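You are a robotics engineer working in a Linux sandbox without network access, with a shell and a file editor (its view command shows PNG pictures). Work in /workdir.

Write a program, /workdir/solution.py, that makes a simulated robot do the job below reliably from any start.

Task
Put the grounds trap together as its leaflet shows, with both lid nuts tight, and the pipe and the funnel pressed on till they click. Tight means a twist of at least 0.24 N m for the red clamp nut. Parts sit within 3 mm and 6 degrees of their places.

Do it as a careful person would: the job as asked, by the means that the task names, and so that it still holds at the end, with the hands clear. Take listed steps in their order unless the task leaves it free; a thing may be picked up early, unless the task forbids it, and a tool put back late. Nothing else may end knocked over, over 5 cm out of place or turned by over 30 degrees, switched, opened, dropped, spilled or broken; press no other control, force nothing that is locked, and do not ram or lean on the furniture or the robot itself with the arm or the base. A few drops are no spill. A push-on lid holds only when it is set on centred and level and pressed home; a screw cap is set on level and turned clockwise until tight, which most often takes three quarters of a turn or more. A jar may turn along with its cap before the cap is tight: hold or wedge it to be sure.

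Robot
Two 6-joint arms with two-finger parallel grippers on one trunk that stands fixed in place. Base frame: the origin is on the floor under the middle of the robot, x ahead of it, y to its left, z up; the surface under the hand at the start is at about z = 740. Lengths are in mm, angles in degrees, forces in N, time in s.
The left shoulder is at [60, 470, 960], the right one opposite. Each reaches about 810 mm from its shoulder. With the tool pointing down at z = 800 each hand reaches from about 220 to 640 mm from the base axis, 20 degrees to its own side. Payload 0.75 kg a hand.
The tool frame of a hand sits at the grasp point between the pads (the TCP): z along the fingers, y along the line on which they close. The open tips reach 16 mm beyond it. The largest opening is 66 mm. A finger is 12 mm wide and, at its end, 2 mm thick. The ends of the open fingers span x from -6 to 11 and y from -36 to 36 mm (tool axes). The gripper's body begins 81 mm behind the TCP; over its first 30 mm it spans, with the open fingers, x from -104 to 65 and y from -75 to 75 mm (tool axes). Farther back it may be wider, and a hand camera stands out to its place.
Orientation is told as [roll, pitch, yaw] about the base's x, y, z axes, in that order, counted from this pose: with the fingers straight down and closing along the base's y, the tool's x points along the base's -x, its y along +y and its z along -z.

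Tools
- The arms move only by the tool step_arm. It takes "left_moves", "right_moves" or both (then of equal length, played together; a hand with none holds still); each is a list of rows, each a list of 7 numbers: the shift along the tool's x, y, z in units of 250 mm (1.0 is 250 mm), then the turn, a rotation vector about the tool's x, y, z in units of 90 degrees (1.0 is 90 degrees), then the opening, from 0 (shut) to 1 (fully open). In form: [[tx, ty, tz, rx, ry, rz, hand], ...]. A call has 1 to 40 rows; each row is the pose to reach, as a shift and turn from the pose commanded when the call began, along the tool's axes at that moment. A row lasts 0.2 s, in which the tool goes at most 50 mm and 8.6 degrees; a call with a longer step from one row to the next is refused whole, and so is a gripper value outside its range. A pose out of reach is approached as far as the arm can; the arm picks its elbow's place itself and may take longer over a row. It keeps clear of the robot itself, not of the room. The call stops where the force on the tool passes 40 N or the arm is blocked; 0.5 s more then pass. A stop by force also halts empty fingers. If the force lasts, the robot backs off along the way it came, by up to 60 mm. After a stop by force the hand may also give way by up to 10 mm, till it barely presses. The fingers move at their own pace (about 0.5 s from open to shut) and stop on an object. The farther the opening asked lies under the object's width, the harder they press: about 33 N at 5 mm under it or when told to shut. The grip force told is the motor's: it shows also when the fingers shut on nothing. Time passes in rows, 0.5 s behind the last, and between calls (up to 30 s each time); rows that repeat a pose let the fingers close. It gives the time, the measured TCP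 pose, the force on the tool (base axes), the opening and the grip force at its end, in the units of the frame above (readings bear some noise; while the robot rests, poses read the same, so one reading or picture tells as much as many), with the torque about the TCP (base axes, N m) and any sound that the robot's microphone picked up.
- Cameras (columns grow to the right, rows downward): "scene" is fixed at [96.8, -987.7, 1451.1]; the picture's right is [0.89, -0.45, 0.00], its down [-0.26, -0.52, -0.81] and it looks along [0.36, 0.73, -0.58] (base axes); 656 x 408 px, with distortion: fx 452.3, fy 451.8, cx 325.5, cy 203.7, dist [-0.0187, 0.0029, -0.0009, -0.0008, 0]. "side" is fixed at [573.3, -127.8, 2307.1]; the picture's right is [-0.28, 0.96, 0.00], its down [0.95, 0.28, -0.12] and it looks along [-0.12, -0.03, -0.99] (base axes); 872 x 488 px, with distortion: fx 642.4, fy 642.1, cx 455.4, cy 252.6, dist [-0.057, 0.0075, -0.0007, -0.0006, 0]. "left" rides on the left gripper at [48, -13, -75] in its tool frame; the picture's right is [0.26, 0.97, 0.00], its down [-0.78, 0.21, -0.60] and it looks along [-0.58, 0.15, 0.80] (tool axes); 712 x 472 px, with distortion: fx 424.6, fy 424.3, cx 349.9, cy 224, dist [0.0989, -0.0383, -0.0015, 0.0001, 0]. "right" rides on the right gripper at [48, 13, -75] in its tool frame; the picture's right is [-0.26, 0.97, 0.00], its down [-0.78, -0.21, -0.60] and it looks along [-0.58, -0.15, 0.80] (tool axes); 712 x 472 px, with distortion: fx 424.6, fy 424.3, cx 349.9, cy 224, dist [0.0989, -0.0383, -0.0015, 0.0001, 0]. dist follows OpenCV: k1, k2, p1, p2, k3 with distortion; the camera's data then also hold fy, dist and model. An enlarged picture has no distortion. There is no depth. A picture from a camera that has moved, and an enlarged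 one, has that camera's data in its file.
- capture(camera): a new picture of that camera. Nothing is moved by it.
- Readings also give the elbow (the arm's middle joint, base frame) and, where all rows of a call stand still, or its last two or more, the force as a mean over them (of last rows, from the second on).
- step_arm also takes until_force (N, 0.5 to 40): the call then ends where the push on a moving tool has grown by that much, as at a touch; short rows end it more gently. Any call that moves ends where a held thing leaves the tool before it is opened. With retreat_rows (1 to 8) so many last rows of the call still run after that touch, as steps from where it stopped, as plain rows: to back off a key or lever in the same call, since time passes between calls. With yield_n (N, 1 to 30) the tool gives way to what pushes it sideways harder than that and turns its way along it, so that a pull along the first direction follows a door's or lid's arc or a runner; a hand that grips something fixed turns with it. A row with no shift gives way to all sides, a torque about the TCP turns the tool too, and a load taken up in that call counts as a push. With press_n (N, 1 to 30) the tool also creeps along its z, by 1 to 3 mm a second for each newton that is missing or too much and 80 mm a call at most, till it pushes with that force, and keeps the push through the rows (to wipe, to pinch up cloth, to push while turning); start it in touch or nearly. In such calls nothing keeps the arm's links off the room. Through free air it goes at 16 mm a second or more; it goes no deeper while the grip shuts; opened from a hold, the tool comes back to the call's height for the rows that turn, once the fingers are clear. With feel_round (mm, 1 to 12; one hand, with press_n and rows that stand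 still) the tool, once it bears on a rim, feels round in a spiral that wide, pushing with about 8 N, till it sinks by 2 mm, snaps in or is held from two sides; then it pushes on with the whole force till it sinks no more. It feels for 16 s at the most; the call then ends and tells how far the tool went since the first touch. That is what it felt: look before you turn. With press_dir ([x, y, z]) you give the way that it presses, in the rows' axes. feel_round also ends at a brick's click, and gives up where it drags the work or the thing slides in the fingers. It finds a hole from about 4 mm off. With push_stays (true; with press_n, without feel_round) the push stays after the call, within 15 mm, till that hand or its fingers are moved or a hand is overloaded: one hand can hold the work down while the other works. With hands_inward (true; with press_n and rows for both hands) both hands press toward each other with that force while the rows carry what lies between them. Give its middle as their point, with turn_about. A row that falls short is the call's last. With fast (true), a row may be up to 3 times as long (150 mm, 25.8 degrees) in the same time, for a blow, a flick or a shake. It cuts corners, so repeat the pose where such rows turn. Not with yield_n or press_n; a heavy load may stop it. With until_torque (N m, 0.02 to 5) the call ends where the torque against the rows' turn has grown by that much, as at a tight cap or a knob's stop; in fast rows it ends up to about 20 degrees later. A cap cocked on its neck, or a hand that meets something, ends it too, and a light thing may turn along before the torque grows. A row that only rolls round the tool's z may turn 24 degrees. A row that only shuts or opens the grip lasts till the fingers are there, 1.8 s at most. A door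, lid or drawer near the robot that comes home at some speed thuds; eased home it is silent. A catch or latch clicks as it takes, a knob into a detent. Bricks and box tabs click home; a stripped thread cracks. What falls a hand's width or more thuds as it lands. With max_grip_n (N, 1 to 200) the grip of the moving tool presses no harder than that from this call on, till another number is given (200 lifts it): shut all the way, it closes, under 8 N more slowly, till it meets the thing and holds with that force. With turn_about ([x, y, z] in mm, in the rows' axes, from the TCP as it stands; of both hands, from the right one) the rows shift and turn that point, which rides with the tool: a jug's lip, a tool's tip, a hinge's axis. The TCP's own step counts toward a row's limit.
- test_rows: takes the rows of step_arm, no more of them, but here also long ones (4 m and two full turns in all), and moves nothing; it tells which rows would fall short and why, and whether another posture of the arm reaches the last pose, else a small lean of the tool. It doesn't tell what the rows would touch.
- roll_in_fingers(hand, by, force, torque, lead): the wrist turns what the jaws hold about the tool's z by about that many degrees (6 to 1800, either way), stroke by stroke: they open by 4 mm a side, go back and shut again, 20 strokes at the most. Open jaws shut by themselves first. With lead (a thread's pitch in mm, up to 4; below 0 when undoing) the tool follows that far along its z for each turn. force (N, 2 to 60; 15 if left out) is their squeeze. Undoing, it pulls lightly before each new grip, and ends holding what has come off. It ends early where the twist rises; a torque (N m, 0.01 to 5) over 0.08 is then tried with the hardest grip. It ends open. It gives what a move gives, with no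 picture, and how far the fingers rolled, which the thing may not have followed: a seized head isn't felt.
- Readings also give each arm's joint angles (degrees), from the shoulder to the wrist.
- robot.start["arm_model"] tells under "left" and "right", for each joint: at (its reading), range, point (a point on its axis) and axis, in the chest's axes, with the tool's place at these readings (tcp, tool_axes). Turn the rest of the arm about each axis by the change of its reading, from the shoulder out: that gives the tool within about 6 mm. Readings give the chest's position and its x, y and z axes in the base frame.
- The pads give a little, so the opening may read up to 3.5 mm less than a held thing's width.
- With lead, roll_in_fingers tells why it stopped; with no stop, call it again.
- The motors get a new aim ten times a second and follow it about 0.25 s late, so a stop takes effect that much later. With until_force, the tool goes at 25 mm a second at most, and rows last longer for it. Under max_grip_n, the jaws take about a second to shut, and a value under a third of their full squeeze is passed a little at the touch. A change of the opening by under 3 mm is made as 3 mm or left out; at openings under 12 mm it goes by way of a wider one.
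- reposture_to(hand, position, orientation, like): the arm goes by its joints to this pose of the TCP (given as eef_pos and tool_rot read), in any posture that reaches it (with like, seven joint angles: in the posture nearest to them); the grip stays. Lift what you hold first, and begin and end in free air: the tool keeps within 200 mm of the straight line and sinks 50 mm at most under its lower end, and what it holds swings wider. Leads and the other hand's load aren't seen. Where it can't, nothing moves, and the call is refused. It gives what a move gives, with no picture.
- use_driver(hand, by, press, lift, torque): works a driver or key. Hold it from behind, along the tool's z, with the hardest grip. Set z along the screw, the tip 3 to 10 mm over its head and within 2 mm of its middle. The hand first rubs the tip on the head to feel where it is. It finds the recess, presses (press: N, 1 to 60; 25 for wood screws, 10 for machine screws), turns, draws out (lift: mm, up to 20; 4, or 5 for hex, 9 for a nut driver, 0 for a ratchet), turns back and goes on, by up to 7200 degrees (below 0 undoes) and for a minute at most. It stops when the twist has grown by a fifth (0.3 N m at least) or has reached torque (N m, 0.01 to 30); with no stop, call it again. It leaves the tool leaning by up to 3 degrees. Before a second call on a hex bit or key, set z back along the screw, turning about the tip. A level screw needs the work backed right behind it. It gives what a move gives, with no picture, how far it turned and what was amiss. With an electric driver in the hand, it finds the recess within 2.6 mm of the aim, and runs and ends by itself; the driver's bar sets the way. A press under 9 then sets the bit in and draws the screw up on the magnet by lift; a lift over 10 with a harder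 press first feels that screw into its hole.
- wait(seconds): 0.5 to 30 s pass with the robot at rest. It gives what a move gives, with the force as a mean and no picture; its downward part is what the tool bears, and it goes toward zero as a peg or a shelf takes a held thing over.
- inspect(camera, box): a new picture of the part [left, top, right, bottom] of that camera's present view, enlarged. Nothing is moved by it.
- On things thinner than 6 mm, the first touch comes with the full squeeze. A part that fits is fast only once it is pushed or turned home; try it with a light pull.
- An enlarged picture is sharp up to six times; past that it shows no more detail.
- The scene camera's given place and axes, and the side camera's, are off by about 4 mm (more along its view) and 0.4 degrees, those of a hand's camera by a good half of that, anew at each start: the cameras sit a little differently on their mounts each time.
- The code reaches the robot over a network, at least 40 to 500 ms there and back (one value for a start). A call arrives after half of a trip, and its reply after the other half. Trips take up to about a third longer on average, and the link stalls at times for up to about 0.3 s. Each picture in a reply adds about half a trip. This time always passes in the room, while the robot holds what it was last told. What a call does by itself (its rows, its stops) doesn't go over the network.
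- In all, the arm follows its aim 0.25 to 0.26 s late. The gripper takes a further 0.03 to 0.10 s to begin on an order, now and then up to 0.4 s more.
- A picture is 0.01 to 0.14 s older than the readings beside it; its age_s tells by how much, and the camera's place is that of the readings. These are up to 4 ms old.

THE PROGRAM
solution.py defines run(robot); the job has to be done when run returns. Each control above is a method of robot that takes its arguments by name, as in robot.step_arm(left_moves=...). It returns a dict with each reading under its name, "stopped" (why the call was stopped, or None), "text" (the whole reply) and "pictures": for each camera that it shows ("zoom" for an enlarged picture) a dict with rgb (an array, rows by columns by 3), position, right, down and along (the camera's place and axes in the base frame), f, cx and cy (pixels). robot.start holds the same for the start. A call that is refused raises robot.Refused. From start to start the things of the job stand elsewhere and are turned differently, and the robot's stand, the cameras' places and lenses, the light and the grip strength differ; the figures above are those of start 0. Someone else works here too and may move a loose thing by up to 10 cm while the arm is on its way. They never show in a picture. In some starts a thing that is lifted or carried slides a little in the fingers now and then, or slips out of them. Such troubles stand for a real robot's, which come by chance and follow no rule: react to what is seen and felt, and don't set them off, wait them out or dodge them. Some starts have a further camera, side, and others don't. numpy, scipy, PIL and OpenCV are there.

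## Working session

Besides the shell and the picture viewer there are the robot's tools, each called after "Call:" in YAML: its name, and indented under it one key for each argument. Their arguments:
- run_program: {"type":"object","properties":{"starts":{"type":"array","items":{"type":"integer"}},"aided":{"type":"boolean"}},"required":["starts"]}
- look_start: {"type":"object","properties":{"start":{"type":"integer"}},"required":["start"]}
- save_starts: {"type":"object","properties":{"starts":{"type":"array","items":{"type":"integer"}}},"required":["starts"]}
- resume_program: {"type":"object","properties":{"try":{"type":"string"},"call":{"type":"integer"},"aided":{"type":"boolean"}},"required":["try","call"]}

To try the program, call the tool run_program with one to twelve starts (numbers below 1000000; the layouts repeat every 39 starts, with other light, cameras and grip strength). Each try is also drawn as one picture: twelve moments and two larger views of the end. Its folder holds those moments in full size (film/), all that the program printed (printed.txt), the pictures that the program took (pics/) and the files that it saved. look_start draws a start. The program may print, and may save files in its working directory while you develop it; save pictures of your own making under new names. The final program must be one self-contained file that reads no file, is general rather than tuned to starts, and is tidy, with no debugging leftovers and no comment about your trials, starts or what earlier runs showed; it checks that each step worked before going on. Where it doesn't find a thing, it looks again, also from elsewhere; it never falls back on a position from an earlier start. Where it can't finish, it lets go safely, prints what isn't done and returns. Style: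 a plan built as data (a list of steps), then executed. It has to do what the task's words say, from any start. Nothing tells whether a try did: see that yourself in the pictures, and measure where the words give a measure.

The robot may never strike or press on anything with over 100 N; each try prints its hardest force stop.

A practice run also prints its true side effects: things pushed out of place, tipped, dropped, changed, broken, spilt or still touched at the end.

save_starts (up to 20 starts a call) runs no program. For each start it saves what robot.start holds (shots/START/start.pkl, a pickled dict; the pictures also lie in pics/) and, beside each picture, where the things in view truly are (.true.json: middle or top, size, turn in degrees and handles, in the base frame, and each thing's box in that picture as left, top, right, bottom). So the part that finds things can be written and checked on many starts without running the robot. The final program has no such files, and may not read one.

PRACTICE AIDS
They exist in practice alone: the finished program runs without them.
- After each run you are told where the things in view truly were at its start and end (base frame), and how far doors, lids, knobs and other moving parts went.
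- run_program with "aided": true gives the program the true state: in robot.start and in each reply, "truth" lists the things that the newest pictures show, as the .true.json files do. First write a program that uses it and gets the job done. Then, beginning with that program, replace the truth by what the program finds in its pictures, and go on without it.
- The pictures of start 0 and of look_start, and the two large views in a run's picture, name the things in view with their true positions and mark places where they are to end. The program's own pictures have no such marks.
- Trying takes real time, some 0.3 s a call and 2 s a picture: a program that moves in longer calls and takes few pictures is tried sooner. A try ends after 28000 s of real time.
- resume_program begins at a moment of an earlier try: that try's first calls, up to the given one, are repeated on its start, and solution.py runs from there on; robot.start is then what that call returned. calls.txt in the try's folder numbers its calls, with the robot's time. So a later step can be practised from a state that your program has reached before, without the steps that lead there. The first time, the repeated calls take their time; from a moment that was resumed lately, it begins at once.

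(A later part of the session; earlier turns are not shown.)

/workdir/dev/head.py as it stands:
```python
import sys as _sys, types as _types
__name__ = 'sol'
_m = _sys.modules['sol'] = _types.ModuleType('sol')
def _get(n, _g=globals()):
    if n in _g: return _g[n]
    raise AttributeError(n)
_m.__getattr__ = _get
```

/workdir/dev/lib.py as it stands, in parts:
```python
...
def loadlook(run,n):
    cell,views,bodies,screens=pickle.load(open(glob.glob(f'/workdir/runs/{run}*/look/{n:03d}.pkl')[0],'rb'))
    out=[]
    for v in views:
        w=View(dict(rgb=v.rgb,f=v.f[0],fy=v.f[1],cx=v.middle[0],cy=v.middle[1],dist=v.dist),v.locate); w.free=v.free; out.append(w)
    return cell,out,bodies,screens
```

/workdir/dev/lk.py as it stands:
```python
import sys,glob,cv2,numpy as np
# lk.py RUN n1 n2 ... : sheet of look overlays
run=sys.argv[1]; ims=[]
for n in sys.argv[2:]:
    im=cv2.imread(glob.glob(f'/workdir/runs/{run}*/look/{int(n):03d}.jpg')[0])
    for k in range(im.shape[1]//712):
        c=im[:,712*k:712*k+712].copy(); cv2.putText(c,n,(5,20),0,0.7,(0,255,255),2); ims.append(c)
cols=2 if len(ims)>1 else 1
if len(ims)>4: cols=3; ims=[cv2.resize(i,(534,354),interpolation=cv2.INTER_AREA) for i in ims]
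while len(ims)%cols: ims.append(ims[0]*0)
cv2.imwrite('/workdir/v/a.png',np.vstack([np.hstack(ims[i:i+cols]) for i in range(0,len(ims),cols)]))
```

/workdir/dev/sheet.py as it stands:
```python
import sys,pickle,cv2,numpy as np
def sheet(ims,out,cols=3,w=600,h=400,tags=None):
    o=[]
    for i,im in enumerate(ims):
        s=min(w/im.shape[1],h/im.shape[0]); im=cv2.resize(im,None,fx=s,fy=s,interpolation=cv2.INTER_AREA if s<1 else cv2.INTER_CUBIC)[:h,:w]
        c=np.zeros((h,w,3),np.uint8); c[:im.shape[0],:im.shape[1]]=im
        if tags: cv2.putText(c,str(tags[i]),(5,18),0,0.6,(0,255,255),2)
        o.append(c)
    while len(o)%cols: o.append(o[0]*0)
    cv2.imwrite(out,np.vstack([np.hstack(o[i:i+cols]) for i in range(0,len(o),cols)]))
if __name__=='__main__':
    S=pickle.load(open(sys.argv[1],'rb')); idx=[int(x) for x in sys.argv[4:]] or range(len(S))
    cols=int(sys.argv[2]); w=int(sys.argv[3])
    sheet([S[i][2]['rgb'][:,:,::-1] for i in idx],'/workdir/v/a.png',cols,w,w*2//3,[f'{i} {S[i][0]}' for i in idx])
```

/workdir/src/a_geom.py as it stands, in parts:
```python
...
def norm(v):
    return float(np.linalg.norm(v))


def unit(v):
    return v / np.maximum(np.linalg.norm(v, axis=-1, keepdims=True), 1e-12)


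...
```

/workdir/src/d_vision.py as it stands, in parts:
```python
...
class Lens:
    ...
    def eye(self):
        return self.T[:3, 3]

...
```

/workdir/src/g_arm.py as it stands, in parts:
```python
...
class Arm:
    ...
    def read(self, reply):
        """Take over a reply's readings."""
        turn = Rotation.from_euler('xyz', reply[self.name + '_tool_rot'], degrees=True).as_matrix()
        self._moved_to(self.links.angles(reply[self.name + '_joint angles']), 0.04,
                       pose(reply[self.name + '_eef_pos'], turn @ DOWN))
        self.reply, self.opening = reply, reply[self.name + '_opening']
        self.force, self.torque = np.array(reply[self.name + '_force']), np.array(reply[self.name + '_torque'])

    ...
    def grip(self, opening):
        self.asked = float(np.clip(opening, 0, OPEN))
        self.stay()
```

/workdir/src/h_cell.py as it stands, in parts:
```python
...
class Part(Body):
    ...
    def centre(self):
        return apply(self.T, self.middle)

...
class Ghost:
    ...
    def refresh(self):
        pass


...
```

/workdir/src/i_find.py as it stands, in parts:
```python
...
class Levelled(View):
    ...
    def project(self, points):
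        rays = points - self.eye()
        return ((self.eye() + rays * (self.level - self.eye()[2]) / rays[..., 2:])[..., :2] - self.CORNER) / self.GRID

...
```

```bash
cd /workdir; grep -v "  try" runs/029*/dbg.txt | cut -c1-520 | grep -v "look 0\|lined up" | sed 's/<function \([a-z_]*\) at [0-9a-fx]*>/\1/'; tail -n +10 /tmp/fakeall.txt | cut -c1-150
```

```text
[0] == checkpoint step (find_tank, None) t=0 pics 0
[25] == checkpoint step (calibrate, None) t=110 pics 8
[45] == checkpoint step (find_parts, None) t=162 pics 14
[61] == checkpoint step (bring_tank, None) t=199 pics 24
[61] chart [470.3 -89.5] -91 stay inf best 76.7 goal [319.6  45.1] -91 (array([361.9, -38.5]), '-110')
[61] stopover standpipe [400.4 128.6 759.5] (array([365. , 270. , 759.5]), array([0., 1., 0.]))
[67] grasp standpipe left 5 23 miss [ 0.2  0.6  0.7 -0.2 -0.1  0.2] open 36.8 cost 10.6
[72] put down True [ 1.8  0.3  0.6 -0.  -0.4  0. ] F [ 0.6 -1.   4.2]
[76] stopover funnel [296.8 -69.4 765.1] (array([295., 165., 765.]), array([0., 0., 1.]))
[82] grasp funnel left 1 21 miss [-0.2 -0.4  1.3  0.1  0.   0.2] open 54.8 cost 6.3
[86] put down True [ 0.  -0.4  0.5 -0.3  0.1 -0. ] F [-0.2 -0.2  0.4]
[90] stopover first nut [278.5  -2.2 748. ] (array([300., 235., 748.]), array([0., 0., 1.]))
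[95] grasp first nut left 0 18 miss [ 0.4 -1.   1.3 -0.2 -0.   0.1] open 32.8 cost 5.4
[99] put down True [-0.3  0.2  0.9 -0.1 -0.  -0.1] F [-0.6  1.   1.4]
[110] slid right [ 17. -84. 112.] [-0.3 -1.   0. ] 28 miss [ 4.6 -1.4 -4.6 -0.8 -0.1  0.5] F [  9.7 -12.7   0. ] 2.9
[115] chart [361.8 -44.4] -109 stay 55.6 best 52.4 goal [319.3  25.1] -91 (array([338.6, -31.1]), '-99')
[115] stopover funnel [294.8 164.1 765. ] (array([295., 305., 765.]), array([0., 0., 1.]))
[123] grasp funnel left 0 17 miss [ 0.1 -1.5 -0.5 -0.1  0.1 -0.1] open 51.9 cost 3.8
[127] put down True [-0.2 -0.7 -0.3  0.1 -0.1  0. ] F [-0.7  0.3  1.1]
[131] stopover standpipe [366.2 270.5 759.5] (array([365. , 340. , 759.5]), array([-0., -1.,  0.]))
[136] grasp standpipe left 17 12 miss [ 0.  -0.9 -0.2 -0.1  0.  -0. ] open 37.0 cost 15.2
[141] put down True [ 1.1 -0.7 -0.2 -0.2 -0.3 -0. ] F [-0.4  0.9  3.3]
[153] slid right [-75.  84. 112.] [-0.3 -1.   0. ] 10 miss [-14.2  14.5  -4.    0.5  -0.4   2.4] F [ 7.7  3.  -0.3] 2.9
[158] chart [328.8 -23.5] -96 stay 48.8 best 45.1 goal [319.3  25.1] -91 None
[158] == checkpoint step (press_on, 'standpipe') t=441 pics 33
[160] TROUBLE the standpipe is not where it was
[171] grasp standpipe left 3 23 miss [ 1.  -0.1  0.1 -0.1  0.1  0.1] open 37.6 cost 18.3
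[172] == checkpoint holding standpipe t=472 pics 37
[187] lowered standpipe [ 1.7 -1.  17.4 -1.1 -0.1  0.4] F [-1.3  0.9  0.5] TRUE [101.1   3.8  97. ] yaw -144.0 tilt 1.0
[207] lowered standpipe [-1.1 -1.4  3.5 -0.4 -0.3 -0.2] F [-0.5  2.3  0.4] TRUE [102.3   0.9  83. ] yaw -142.0 tilt 6.0
[212] pushed in grip True [-1.8  2.  -1.2  0.7 -0.4  0.2] TRUE [99.3  0.7 79. ] yaw -140.0 tilt 0.0
[216] pressed True TRUE [99.3  0.7 79. ] yaw -140.0 tilt 0.0
[216] == checkpoint step (set_in, 'white baffle') t=542 pics 45
[225] grasp white baffle left 1 1 miss [ 0.6 -0.4  0.6 -0.  -0.1 -0.3] open 12.0 cost 7.6
[226] == checkpoint holding white baffle t=564 pics 46
[231] look 1.2s tank 0.62(1326),0.66(2020) d0.4/0.1 | white  0.50(124),0.89(1011) d1.3/0.3
[242] lowered white baffle [ 0.5 -0.2  0.7 -0.3 -0.3  0. ] F [0.1 1.8 4.6] TRUE [-15.   -0.3  67. ] yaw 0.0 tilt 0.0
[248] confirm white baffle [ 0.8  0.1 -0.3] [0.3 0.3 0.2] TRUE [-14.   -0.2  66. ] yaw 0.0 tilt 0.0
[248] == checkpoint step (set_in, 'orange baffle') t=604 pics 52
[255] grasp orange baffle left 5 1 miss [ 0.5  0.6  1.1 -0.  -0.1  0.2] open 12.0 cost 15.8
[256] == checkpoint holding orange baffle t=624 pics 53
[268] lowered orange baffle [ 0.7 -0.7 -0.3 -0.1 -0.2 -0.2] F [-2.7  3.9  6.3] TRUE [50.2  0.4 67. ] yaw 0.0 tilt 0.0
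[274] confirm orange baffle [ 0.4  0.7 -0.8] [ 0.2  0.2 -0. ] TRUE [50.2  0.4 67. ] yaw 0.0 tilt 0.0
[274] == checkpoint step (set_in, 'basket') t=658 pics 59
[279] grasp basket left 0 0 miss [ 0.5 -1.   0.5 -0.   0.1  0.1] open 12.4 cost 3.5
[280] == checkpoint holding basket t=671 pics 60
[302] lowered basket [ 0.7 -0.2 -0.1 -0.  -0.   0.1] F [-0.7  1.6 -0.9] TRUE [-78.2  -0.8  80. ] yaw -180.0 tilt 0.0
[309] confirm basket [-0.4  0.7 -0.3] [0.1 0.2 0.2] TRUE [-79.2  -0.9  80. ] yaw -180.0 tilt 0.0
[309] == checkpoint step (set_in, 'lid') t=716 pics 66
[317] grasp lid right 7 0 miss [ 0.1  0.8  0.  -0.1 -0.1  0.1] open 13.7 cost 4.6
[318] == checkpoint holding lid t=731 pics 67
[345] lowered lid [-1.8 -2.4 15.7 -0.5  0.4 -0. ] F [-1.  -2.4 -3. ] TRUE [  3.1  -0.7 164. ] yaw 0.0 tilt 0.0
[362] lowered lid [ 0.3  0.1 -0.2  0.5 -0.1  0. ] F [-0.3  0.1  1.9] TRUE [ -0.1   1.  148. ] yaw 0.0 tilt 0.0
[369] confirm lid [ 0.5  0.5 -0.3] [ 0.2 -0.1  0.1] TRUE [ -0.1   1.  148. ] yaw 0.0 tilt 0.0
[369] == checkpoint step (screw_on, 'first nut') t=812 pics 77
[375] grasp first nut left 0 3 miss [ 0.5  0.2 -0.7  0.  -0.1  0.2] open 31.9 cost 8.3
[376] == checkpoint holding first nut t=830 pics 78
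[391] lowered first nut [-0.   0.4  9.   0.3  0.3  0.1] F [ 0.2 -0.6  1.5] TRUE [309.5   8.    8. ] yaw -178.0 tilt 0.0 TRUE [-153.6   -0.4  154. ] yaw 49.0 tilt 0.0
[391] == checkpoint nut on stud t=857 pics 82
[393] rolled [  -1.6   -1.4   15.2   -0.2   -1.4 -109.3] 17.0 [-0.1  0.  -0. ] ['fingers rolled: 290.0', 'strokes: 2', 'stopped: the grip shut on nothing'] TRUE [309.5   8.    8. ] yaw -178.0 tilt 0.0 TRUE [-148.2   -3.9  150. ] yaw 102.0 tilt 50.0 {'stopped': 'the grip shut on nothing', 'time': 883.5, 'fingers rolled': 290.0, 'strokes': 2, 'pictures': {}}
[394] rolled [  -2.2    0.9   21.6    0.1   -2.2 -108.2] 0.0 [-0.1 -0.   0. ] ['heard: thud', 'fingers rolled: 180.0', 'strokes: 2', 'stopped: the grip shut on nothing'] TRUE [309.5   8.    8. ] yaw -178.0 tilt 0.0 TRUE [-336.8   -5.4    8. ] yaw -98.0 tilt 0.0 {'stopped': 'the grip shut on nothing', 'time': 904.9, 'heard': 'thud', 'fingers rolled': 180.0, 'strokes': 2, 'pictures': {}}
[395] rolled [  -2.2    0.9   21.4    0.1   -2.2 -108.2] 0.0 [-0. -0. -0.] ['fingers rolled: 0.0', 'strokes: 0', 'stopped: the jaws are shut, and hold nothing'] TRUE [309.5   8.    8. ] yaw -178.0 tilt 0.0 TRUE [-336.8   -5.4    8. ] yaw -98.0 tilt 0.0 {'stopped': 'the jaws are shut, and hold nothing', 'time': 907.0, 'fingers rolled': 0.0, 'strokes': 0, 'pictures': {}}
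[396] rolled [  -2.3    1.    21.3    0.1   -2.1 -108.2] 0.0 [-0.1 -0.  -0. ] ['fingers rolled: 0.0', 'strokes: 0', 'stopped: the jaws are shut, and hold nothing'] TRUE [309.5   8.    8. ] yaw -178.0 tilt 0.0 TRUE [-336.8   -5.4    8. ] yaw -98.0 tilt 0.0 {'stopped': 'the jaws are shut, and hold nothing', 'time': 909.0, 'fingers rolled': 0.0, 'strokes': 0, 'pictures': {}}
[397] rolled [  -2.4    1.2   21.3    0.1   -2.1 -108.2] 0.0 [-0.1 -0.1  0. ] ['fingers rolled: 0.0', 'strokes: 0', 'stopped: the jaws are shut, and hold nothing'] TRUE [309.5   8.    8. ] yaw -178.0 tilt 0.0 TRUE [-336.8   -5.4    8. ] yaw -98.0 tilt 0.0 {'stopped': 'the jaws are shut, and hold nothing', 'time': 911.1, 'fingers rolled': 0.0, 'strokes': 0, 'pictures': {}}
[398] rolled [  -2.3    1.    21.4    0.1   -2.1 -108.2] 0.0 [-0.1 -0.   0. ] ['fingers rolled: 0.0', 'strokes: 0', 'stopped: the jaws are shut, and hold nothing'] TRUE [309.5   8.    8. ] yaw -178.0 tilt 0.0 TRUE [-336.8   -5.4    8. ] yaw -98.0 tilt 0.0 {'stopped': 'the jaws are shut, and hold nothing', 'time': 913.2, 'fingers rolled': 0.0, 'strokes': 0, 'pictures': {}}
[399] rolled [  -2.3    1.    21.4    0.1   -2.1 -108.2] 0.0 [-0. -0. -0.] ['fingers rolled: 0.0', 'strokes: 0', 'stopped: the jaws are shut, and hold nothing'] TRUE [309.5   8.    8. ] yaw -178.0 tilt 0.0 TRUE [-336.8   -5.4    8. ] yaw -98.0 tilt 0.0 {'stopped': 'the jaws are shut, and hold nothing', 'time': 915.3, 'fingers rolled': 0.0, 'strokes': 0, 'pictures': {}}
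[400] rolled [  -2.4    0.9   21.5    0.1   -2.  -108.2] 0.0 [-0.1  0.  -0. ] ['fingers rolled: 0.0', 'strokes: 0', 'stopped: the jaws are shut, and hold nothing'] TRUE [309.5   8.    8. ] yaw -178.0 tilt 0.0 TRUE [-336.8   -5.4    8. ] yaw -98.0 tilt 0.0 {'stopped': 'the jaws are shut, and hold nothing', 'time': 917.4, 'fingers rolled': 0.0, 'strokes': 0, 'pictures': {}}
[411] look 1.3s tank 0.00(22),0.00(158) d0.0/0.0 | lid 0.61(408),0.53(294) d0.1/0.0 | first  0.00(183),0.00(183) d0.0/0.0
[414] the first nut is not in its place
[414] == checkpoint step (screw_on, 'second nut') t=934 pics 90
[419] grasp second nut right 0 16 miss [ 1.  -0.1  0.9 -0.  -0.1 -0. ] open 32.5 cost 7.6
[420] == checkpoint holding second nut t=946 pics 91
[426] look 1.0s tank 0.80(238),0.00(13) d0.1/0.0 | lid 0.42(498),0.72(164) d0.1/0.0 | second 0.60(130),0.00(126) d4.5/0.7
[435] lowered second nut [-0.3 -0.7  7.9 -0.1  0.1 -0.2] F [ 0.8 -0.1  1.2] TRUE [159.6  -0.1 154. ] yaw 25.0 tilt 1.0 TRUE [-336.8   -5.4    8. ] yaw -98.0 tilt 0.0
[435] == checkpoint nut on stud t=974 pics 95
[437] rolled [-0.9 -3.7  6.2 -0.   0.  -9.7] 0.0 [ 0.1  0.  -0. ] ['heard: thud', 'fingers rolled: 190.0', 'strokes: 2', 'stopped: the grip shut on nothing'] TRUE [316.3 -35.6   8. ] yaw -114.0 tilt 0.0 TRUE [-336.8   -5.4    8. ] yaw -98.0 tilt 0.0 {'stopped': 'the grip shut on nothing', 'time': 1000.1, 'heard': 'thud', 'fingers rolled': 190.0, 'strokes': 2, 'pictures': {}}
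[438] rolled [-1.  -3.7  6.  -0.   0.  -9.7] 0.0 [-0.  0. -0.] ['fingers rolled: 0.0', 'strokes: 0', 'stopped: the jaws are shut, and hold nothing'] TRUE [316.3 -35.6   8. ] yaw -114.0 tilt 0.0 TRUE [-336.8   -5.4    8. ] yaw -98.0 tilt 0.0 {'stopped': 'the jaws are shut, and hold nothing', 'time': 1002.2, 'fingers rolled': 0.0, 'strokes': 0, 'pictures': {}}
[439] rolled [-1.1 -3.9  5.7 -0.1  0.  -9.7] 0.0 [ 0. -0. -0.] ['fingers rolled: 0.0', 'strokes: 0', 'stopped: the jaws are shut, and hold nothing'] TRUE [316.3 -35.6   8. ] yaw -114.0 tilt 0.0 TRUE [-336.8   -5.4    8. ] yaw -98.0 tilt 0.0 {'stopped': 'the jaws are shut, and hold nothing', 'time': 1004.3, 'fingers rolled': 0.0, 'strokes': 0, 'pictures': {}}
[440] rolled [-1.1 -4.   5.7 -0.1  0.  -9.7] 0.0 [ 0. -0.  0.] ['fingers rolled: 0.0', 'strokes: 0', 'stopped: the jaws are shut, and hold nothing'] TRUE [316.3 -35.6   8. ] yaw -114.0 tilt 0.0 TRUE [-336.8   -5.4    8. ] yaw -98.0 tilt 0.0 {'stopped': 'the jaws are shut, and hold nothing', 'time': 1006.4, 'fingers rolled': 0.0, 'strokes': 0, 'pictures': {}}
[441] rolled [-1.2 -4.   5.6 -0.1  0.1 -9.7] 0.0 [ 0. -0.  0.] ['fingers rolled: 0.0', 'strokes: 0', 'stopped: the jaws are shut, and hold nothing'] TRUE [316.3 -35.6   8. ] yaw -114.0 tilt 0.0 TRUE [-336.8   -5.4    8. ] yaw -98.0 tilt 0.0 {'stopped': 'the jaws are shut, and hold nothing', 'time': 1008.5, 'fingers rolled': 0.0, 'strokes': 0, 'pictures': {}}
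[442] rolled [-1.4 -4.   5.3 -0.1  0.1 -9.7] 0.0 [ 0.  0. -0.] ['fingers rolled: 0.0', 'strokes: 0', 'stopped: the jaws are shut, and hold nothing'] TRUE [316.3 -35.6   8. ] yaw -114.0 tilt 0.0 TRUE [-336.8   -5.4    8. ] yaw -98.0 tilt 0.0 {'stopped': 'the jaws are shut, and hold nothing', 'time': 1010.5, 'fingers rolled': 0.0, 'strokes': 0, 'pictures': {}}
[443] rolled [-1.4 -4.1  5.3 -0.1  0.1 -9.7] 0.0 [ 0.  0. -0.] ['fingers rolled: 0.0', 'strokes: 0', 'stopped: the jaws are shut, and hold nothing'] TRUE [316.3 -35.6   8. ] yaw -114.0 tilt 0.0 TRUE [-336.8   -5.4    8. ] yaw -98.0 tilt 0.0 {'stopped': 'the jaws are shut, and hold nothing', 'time': 1012.6, 'fingers rolled': 0.0, 'strokes': 0, 'pictures': {}}
[444] rolled [-1.4 -4.1  5.2 -0.2  0.1 -9.7] 0.0 [ 0.  0. -0.] ['fingers rolled: 0.0', 'strokes: 0', 'stopped: the jaws are shut, and hold nothing'] TRUE [316.3 -35.6   8. ] yaw -114.0 tilt 0.0 TRUE [-336.8   -5.4    8. ] yaw -98.0 tilt 0.0 {'stopped': 'the jaws are shut, and hold nothing', 'time': 1014.7, 'fingers rolled': 0.0, 'strokes': 0, 'pictures': {}}
[458] the second nut is not in its place
[458] == checkpoint step (press_on, 'funnel') t=1030 pics 103
[463] grasp funnel left 0 23 miss [ 0.9 -0.1 -1.4 -0.  -0.2  0.1] open 53.3 cost 3.8
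[464] == checkpoint holding funnel t=1043 pics 104
[477] lowered funnel [-0.7  0.3  1.2 -0.   0.3 -0. ] F [-1.8  2.3  0.3] TRUE [-84.4   0.6 161. ] yaw -161.0 tilt 0.0
[483] pushed in grip True [-4.2  2.2 -2.9  1.9  1.5 -0.1] TRUE [-86.2  -1.5 166. ] yaw -157.0 tilt 1.0
[487] pressed True TRUE [-86.2  -1.5 160. ] yaw -157.0 tilt 0.0
[487] == checkpoint step (withdraw, None) t=1085 pics 108
[490] END t=1095 pics 108 cpu 170
9 ok rows 1680 calls 162 pics 53 takes 11 (clear 3) slides 1 arms 34 take cpu 33 [343.  90.] 63 maxcost 16
10 ok rows 1547 calls 161 pics 53 takes 11 (clear 3) slides 1 arms 21 watch cpu 40 [359. 113.] -93 maxcost 18
11 ok rows 1897 calls 193 pics 60 takes 12 (clear 4) slides 4 arms 35 watch cpu 72 [387.  99.] 30 maxcost 17
12 ok rows 1509 calls 157 pics 53 takes 11 (clear 3) slides 1 arms 37 line_up cpu 34 [363.  73.] -113 maxcost 18
13 ok rows 1860 calls 187 pics 59 takes 11 (clear 3) slides 4 arms 29 take cpu 36 [276.  -1.] -90 maxcost 17
14 ok rows 1827 calls 176 pics 57 takes 11 (clear 3) slides 3 arms 30 take cpu 55 [348.  98.] -119 maxcost 18
15 ok rows 1398 calls 140 pics 51 takes 9 (clear 1) slides 1 arms 16 park cpu 26 [407.  93.] 82 maxcost 19
16 FAIL put the lid on: the lid cannot be brought into a good grip rows 703 calls 70 pics 27 takes 5 (clear 0) slides 0 arms 35 watch cpu 17 [478. 276
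17 FAIL bring the tank within reach: the first nut lies in the way of the tank rows 346 calls 39 pics 5 takes 3 (clear -1) slides 1 arms 99 watch cpu 
18 ok rows 1758 calls 193 pics 60 takes 12 (clear 4) slides 4 arms 22 park cpu 31 [307.  40.] -90 maxcost 13
19 ok rows 1802 calls 179 pics 57 takes 11 (clear 3) slides 3 arms 37 take cpu 35 [321.  34.] -96 maxcost 17
20 ok rows 1728 calls 176 pics 56 takes 12 (clear 4) slides 2 arms 22 take cpu 49 [365. 117.] -120 maxcost 18
21 ok rows 1596 calls 167 pics 55 takes 11 (clear 3) slides 2 arms 21 watch cpu 48 [336. 120.] -120 maxcost 26
22 ok rows 1752 calls 186 pics 57 takes 13 (clear 5) slides 2 arms 43 line_up cpu 29 [281.  12.] -92 maxcost 18
23 ok rows 1603 calls 168 pics 54 takes 12 (clear 4) slides 1 arms 27 watch cpu 35 [346. 133.] -106 maxcost 16
24 ok rows 1864 calls 187 pics 57 takes 13 (clear 5) slides 2 arms 21 watch cpu 29 [322.  -3.] -95 maxcost 19
25 ok rows 1407 calls 147 pics 52 takes 10 (clear 2) slides 1 arms 26 watch cpu 33 [352. 125.] -111 maxcost 16
26 ok rows 1678 calls 177 pics 56 takes 12 (clear 4) slides 2 arms 20 take cpu 28 [319.   7.] -88 maxcost 17
27 ok rows 1528 calls 157 pics 54 takes 10 (clear 2) slides 2 arms 30 watch cpu 34 [353.  -2.] -131 maxcost 17
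28 ok rows 1468 calls 148 pics 52 takes 10 (clear 2) slides 1 arms 35 watch cpu 31 [339.  46.] -125 maxcost 16
29 ok rows 2008 calls 207 pics 61 takes 13 (clear 5) slides 4 arms 26 watch cpu 57 [285.  68.] -93 maxcost 17
30 ok rows 1598 calls 167 pics 55 takes 11 (clear 3) slides 2 arms 45 watch cpu 28 [313.  10.] -89 maxcost 16
31 ok rows 1857 calls 186 pics 59 takes 11 (clear 3) slides 4 arms 38 watch cpu 46 [287.  67.] -91 maxcost 17
32 ok rows 1328 calls 137 pics 51 takes 9 (clear 1) slides 1 arms 31 watch cpu 37 [384. 112.] -125 maxcost 17
33 ok rows 1771 calls 180 pics 56 takes 12 (clear 4) slides 2 arms 37 take cpu 28 [296.  23.] -86 maxcost 12
34 ok rows 1534 calls 159 pics 53 takes 11 (clear 3) slides 1 arms 36 watch cpu 30 [324.  63.] -112 maxcost 18
35 ok rows 1543 calls 156 pics 54 takes 10 (clear 2) slides 2 arms 28 take cpu 42 [359.  89.] -150 maxcost 18
36 ok rows 1860 calls 190 pics 57 takes 13 (clear 5) slides 2 arms 39 watch cpu 30 [332.  30.] -100 maxcost 20
37 ok rows 1467 calls 150 pics 52 takes 10 (clear 2) slides 1 arms 24 watch cpu 26 [319.  -2.] -105 maxcost 19
38 ok rows 1714 calls 179 pics 56 takes 12 (clear 4) slides 2 arms 37 watch cpu 37 [358.   8.] 37 maxcost 20
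```

```bash
cd /workdir
awk -F'[][]' '$2>=376 && $2<=392 || $2>=420 && $2<=436' runs/029*/dbg.txt | cut -c1-220; ls runs/029*/look | grep jpg | tr '\n' ' '
```

```text
[376] == checkpoint holding first nut t=830 pics 78
[382] look 0.5s tank 0.00(0),0.00(10) d0.1/0.0 | lid 0.78(229),0.72(333) d0.2/0.1 | first  0.56(127),0.00(86) d3.4/0.5
[385] lined up change 2.7 miss [-0.3 -0.7 -0.2  0.1 -0.1 -0.1] doubt [0.35, 0.44, 0.66, 0.86, 0.6, 0.64]
[387] look 0.3s tank 0.00(0),0.00(0) d0.0/0.0 | lid 0.74(249),0.72(285) d0.0/0.0 | first  0.54(136),0.00(82) d0.6/0.2
[390] lined up change 0.4 miss [-0.1  0.3 -0.7  0.1  0.1  0.2] doubt [0.3, 0.37, 0.52, 0.65, 0.55, 0.64]
[391] lowered first nut [-0.   0.4  9.   0.3  0.3  0.1] F [ 0.2 -0.6  1.5] TRUE [309.5   8.    8. ] yaw -178.0 tilt 0.0 TRUE [-153.6   -0.4  154. ] yaw 49.0 tilt 0.0
[391] == checkpoint nut on stud t=857 pics 82
[420] == checkpoint holding second nut t=946 pics 91
[426] look 1.0s tank 0.80(238),0.00(13) d0.1/0.0 | lid 0.42(498),0.72(164) d0.1/0.0 | second 0.60(130),0.00(126) d4.5/0.7
[431] lined up change 3.2 miss [-0.4  0.6  0.3  0.1 -0.1  0.1] doubt [0.34, 0.45, 0.65, 0.85, 0.57, 0.64]
[433] look 0.2s tank 0.82(239),0.00(0) d0.0/0.0 | lid 0.43(353),0.80(141) d0.0/0.0 | second 0.61(141),0.00(145) d0.5/0.2
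[434] lined up change 0.4 miss [ 0.2  0.1 -0.1  0.  -0.  -0.1] doubt [0.26, 0.35, 0.5, 0.63, 0.52, 0.63]
[435] lowered second nut [-0.3 -0.7  7.9 -0.1  0.1 -0.2] F [ 0.8 -0.1  1.2] TRUE [159.6  -0.1 154. ] yaw 25.0 tilt 1.0 TRUE [-336.8   -5.4    8. ] yaw -98.0 tilt 0.0
[435] == checkpoint nut on stud t=974 pics 95
029.jpg 032.jpg 035.jpg 040.jpg 043.jpg 045.jpg 064.jpg 078.jpg 092.jpg 106.jpg 115.jpg 120.jpg 133.jpg 148.jpg 158.jpg 160.jpg 168.jpg 179.jpg 183.jpg 194.jpg 198.jpg 221.jpg 231.jpg 235.jpg 248.jpg 251.jpg 261.jpg 264.jpg 274.jpg 276.jpg 284.jpg 291.jpg 309.jpg 311.jpg 326.jpg 336.jpg 352.jpg 356.jpg 369.jpg 372.jpg 382.jpg 387.jpg 405.jpg 408.jpg 411.jpg 414.jpg 416.jpg 426.jpg 433.jpg 449.jpg 452.jpg 455.jpg 458.jpg 460.jpg 470.jpg 474.jpg 
```

```bash
cd /workdir && python3 dev/lk.py 029 387 433
```

```text
(no output)
```

View /workdir/v/a.png

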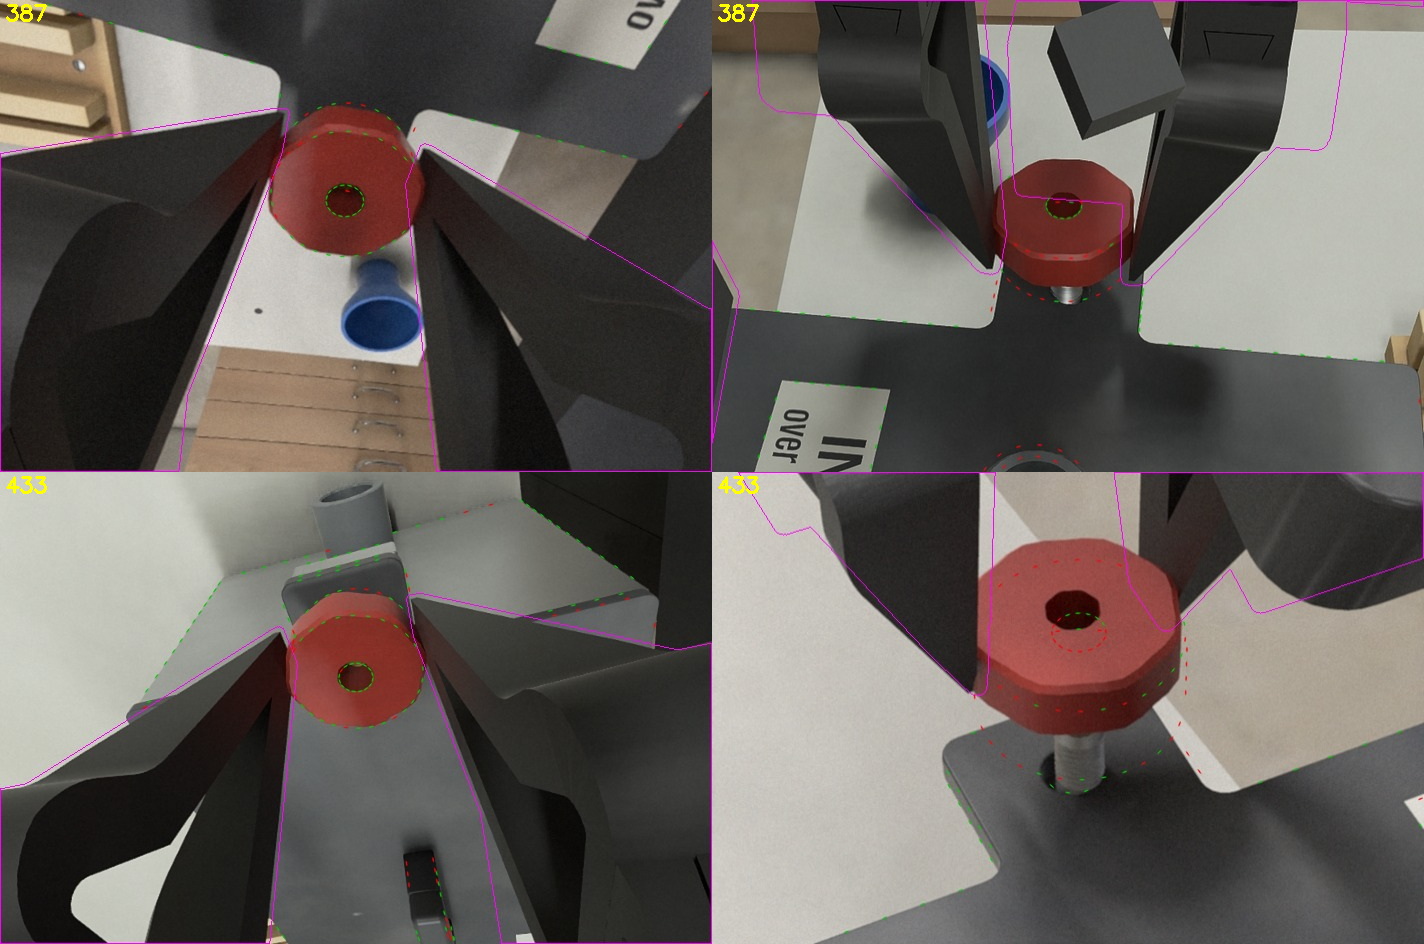

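```bash
cd /workdir && cat > /tmp/t1.py <<'E'
exec(open('/workdir/dev/lib.py').read())
ims=[]
for n,k in ((426,1),(426,0),(382,1),(416,0),(372,0),(92,0)):
    cell,views,bodies,screens=loadlook('029',n); v=views[k]; b=bodies[-1]; b.refresh()
    c=v.project(b.centre()); r=int(30*v.f[0]/norm(b.centre()-v.eye()))
    im=cv2.getRectSubPix(v.rgb[:,:,::-1].copy(),(2*r,2*r),tuple(c)); print(n,k,r,np.degrees(np.arcsin(unit(v.eye()-b.centre())[2])))
    im=(255*(cv2.resize(im,(400,400),interpolation=cv2.INTER_CUBIC)/255.)**0.7).astype(np.uint8); ims.append(im)
cv2.imwrite('v/a.png',np.vstack([np.hstack(ims[:3]),np.hstack(ims[3:])]))
E
python3 /tmp/t1.py; cat dev/resid.py
```

```text
426 1 178 45.26125182323196
426 0 120 58.74711400486638
382 1 118 45.77394841675241
416 0 78 69.65689449925927
372 0 82 71.6821995344395
92 0 79 72.28257366328604
# resid.py PART run:n ... : per-edge residuals of a shape over saved looks
exec(open('/workdir/dev/lib.py').read())
name=sys.argv[1]; groups=[]
_l,_r=Shape.line,Shape.ring
def L(s,a,b,c,inward=(0,0,0)): n=len(s.marks); _l(s,a,b,c,inward); s.__dict__.setdefault('g',[]).append(('line',np.array(a,float),np.array(b,float),n,len(s.marks)))
def R(s,x,y,z,r,c,side=0): n=len(s.marks); _r(s,x,y,z,r,c,side); s.__dict__.setdefault('g',[]).append(('ring',np.array([x,y,z]),r,n,len(s.marks)))
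Shape.line,Shape.ring=L,R
fresh=kit(Beliefs()); shape=fresh[name].shape; data=[]; ims=[]; tags=[]
for spec in sys.argv[2:]:
    run,ns=spec.split(':')
    for n in (map(int,ns.split(',')) if ns else sorted(int(f[-7:-4]) for f in glob.glob(f'/workdir/runs/{run}*/look/*.pkl'))):
        cell,views,bodies,screens=loadlook(run,n); p=cell.parts[name]
        if p not in bodies: continue
        for k,q in cell.parts.items(): q.shape=fresh[k].shape
        cell.beliefs.loosen(p,[.5]*6)
        m=cell.beliefs.observe(views,bodies,screens)
        for v in views:
            if (v,p) not in m: continue
            t=Trace(v,p,screens); t.search(2.5); ways,odds=t.odds(0.6); k=odds.argmax(1); i=np.arange(len(k))
            mv=np.einsum('ni,nij->nj',t.normals,t.flow()[:,:,:3])@p.T[:3,:3]; sc=np.linalg.norm(mv,axis=1)
            d=np.linalg.norm(t.points[:,None]-shape.marks[None,:,:3],axis=2)
            for j in i:
                if d[j].min()<1e-6: data.append((d[j].argmin(),*(mv[j]/sc[j]),ways[j,k[j]]/sc[j],odds[j,k[j]],sc[j]))
            px=np.clip(v.project(p.corners()),0,(v.width,v.height)); ims.append(overlay(v,[p],2,(*px.min(0).astype(int),*px.max(0).astype(int)),screens=screens)); tags.append('%s/%d %.2f'%(run,n,m[v,p]))
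D=np.array(data); print(len(ims),'views',tags)
for kind,a,b,i,j in shape.g:
    s=D[(D[:,0]>=i)&(D[:,0]<j)]
    if len(s)<12: continue
    hit=s[:,5]>0.3; h=s[hit]
    if kind=='ring':
        out=unit(shape.marks[h[:,0].astype(int),:3]-a); A=np.c_[(h[:,1:4]*out).sum(1),h[:,3]]
    else: A=h[:,1:4]
    w=np.minimum(h[:,6],3)/3
    x=np.linalg.solve((A.T*w)@A+1.0*np.eye(A.shape[1]),(A.T*w)@h[:,4]) if len(h) else np.zeros(2)
    if hit.mean()<0.4 or np.abs(x).max()>0.45: print(kind,a,b,'n',len(s),'hit %.2f'%hit.mean(),'move',x)
if ims: sheet(ims[:6],'/workdir/v/a.png',3,530,400,tags)
```

View /workdir/v/a.png

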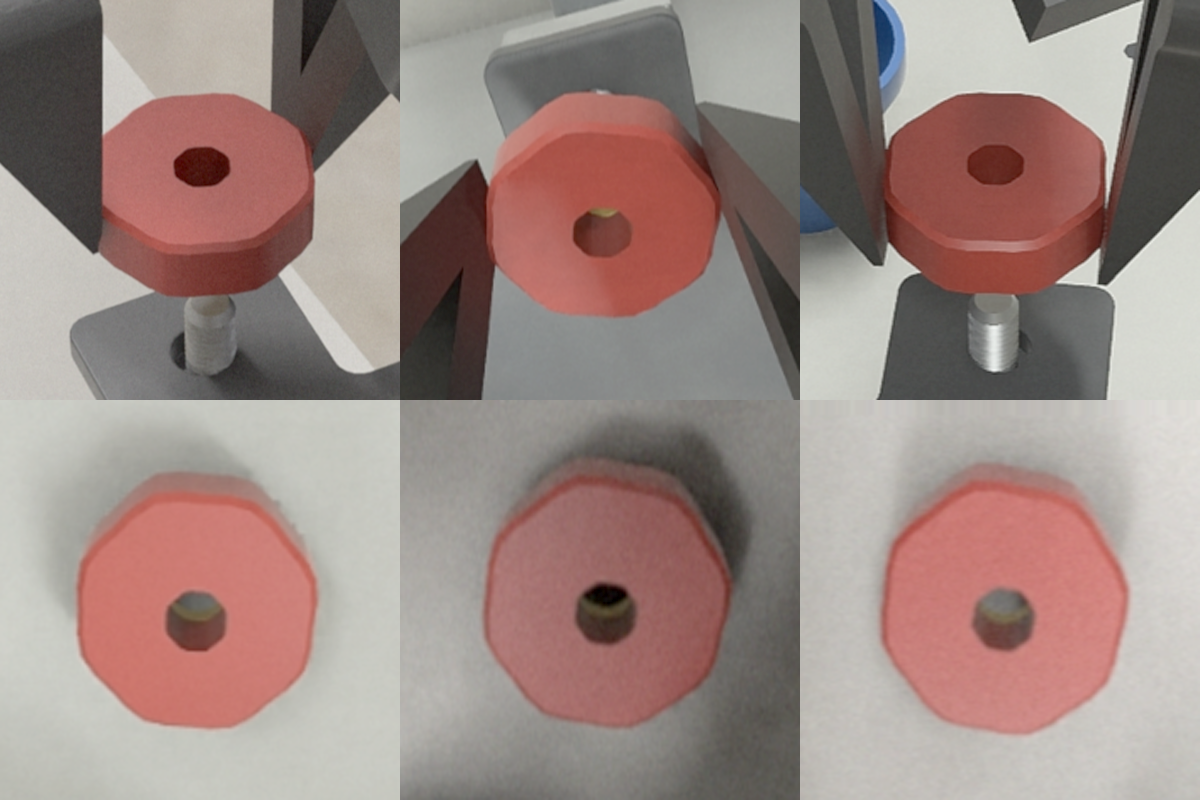

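```bash
cd /workdir && awk -F'[][]' '$2>=172 && $2<=208 || $2>=318 && $2<=369' runs/029*/dbg.txt | cut -c1-200;  python3 dev/lk.py 029 183 336
```

```text
[172] == checkpoint holding standpipe t=472 pics 37
[179] look 0.6s tank 0.00(0),0.68(917) d0.7/0.1 | standp 0.74(126),0.79(181) d2.2/0.1
[181] lined up change 1.6 miss [ 0.1 -0.3 -1.6  0.1  0.1  0.1] doubt [0.64, 0.39, 0.63, 0.3, 0.26, 0.68]
[183] look 0.2s tank 0.00(12),0.71(796) d0.1/0.0 | standp 0.66(130),0.80(181) d0.2/0.1
[186] lined up change 0.2 miss [ 0.6  0.2  0.3 -0.1 -0.2  0.1] doubt [0.55, 0.31, 0.57, 0.22, 0.21, 0.68]
[187] lowered standpipe [ 1.7 -1.  17.4 -1.1 -0.1  0.4] F [-1.3  0.9  0.5] TRUE [101.1   3.8  97. ] yaw -144.0 tilt 1.0
[194] look 0.5s tank 0.00(0),0.66(924) d0.1/0.0 | standp 0.72(130),0.84(166) d0.8/1.8
[196] lined up change 0.7 miss [ 0.4  0.5 -0.9 -0.1 -0.   0.1] doubt [0.6, 0.41, 0.6, 0.26, 0.23, 0.7]
[198] look 0.2s tank 0.00(7),0.73(856) d0.0/0.0 | standp 0.67(131),0.84(170) d0.1/0.1
[206] lined up change 0.1 miss [-0.7  0.2 -0.2 -0.   0.  -0. ] doubt [0.55, 0.35, 0.57, 0.19, 0.21, 0.7]
[207] lowered standpipe [-1.1 -1.4  3.5 -0.4 -0.3 -0.2] F [-0.5  2.3  0.4] TRUE [102.3   0.9  83. ] yaw -142.0 tilt 6.0
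[318] == checkpoint holding lid t=731 pics 67
[326] look 0.7s tank 0.00(0),0.60(1045) d0.1/0.0 | lid 0.67(174),0.53(1245) d1.9/0.7
[334] lined up change 2.5 miss [ 2.6 -0.8  1.1  0.2 -0.1 -0.4] doubt [0.44, 0.42, 0.5, 0.12, 0.12, 0.12]
[336] look 0.2s tank 0.00(0),0.69(1048) d0.1/0.0 | lid 0.67(159),0.55(1245) d0.2/0.1
[344] lined up change 0.2 miss [-1.3 -1.8 -2.8 -0.4  0.3 -0. ] doubt [0.4, 0.37, 0.46, 0.11, 0.1, 0.1]
[345] lowered lid [-1.8 -2.4 15.7 -0.5  0.4 -0. ] F [-1.  -2.4 -3. ] TRUE [  3.1  -0.7 164. ] yaw 0.0 tilt 0.0
[352] look 0.7s tank 0.00(0),0.62(1107) d0.1/0.0 | lid 0.70(159),0.55(1174) d0.3/0.7
[354] lined up change 2.3 miss [ 0.1 -0.3  1.  -0.1 -0.1  0. ] doubt [0.34, 0.3, 0.44, 0.11, 0.1, 0.1]
[356] look 0.3s tank 0.00(0),0.59(1090) d0.0/0.0 | lid 0.67(159),0.53(1188) d0.2/0.0
[361] lined up change 0.1 miss [-0.2 -0.2 -0.1 -0.1  0.   0.1] doubt [0.32, 0.28, 0.41, 0.1, 0.09, 0.08]
[362] lowered lid [ 0.3  0.1 -0.2  0.5 -0.1  0. ] F [-0.3  0.1  1.9] TRUE [ -0.1   1.  148. ] yaw 0.0 tilt 0.0
[369] look 0.5s tank 0.90(489),0.00(36) d0.1/0.0 | lid 0.59(1334),0.63(863) d0.8/0.2
[369] confirm lid [ 0.5  0.5 -0.3] [ 0.2 -0.1  0.1] TRUE [ -0.1   1.  148. ] yaw 0.0 tilt 0.0
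[369] == checkpoint step (<function screw_on at 0x7f8562b8fba0>, 'first nut') t=812 pics 77
```

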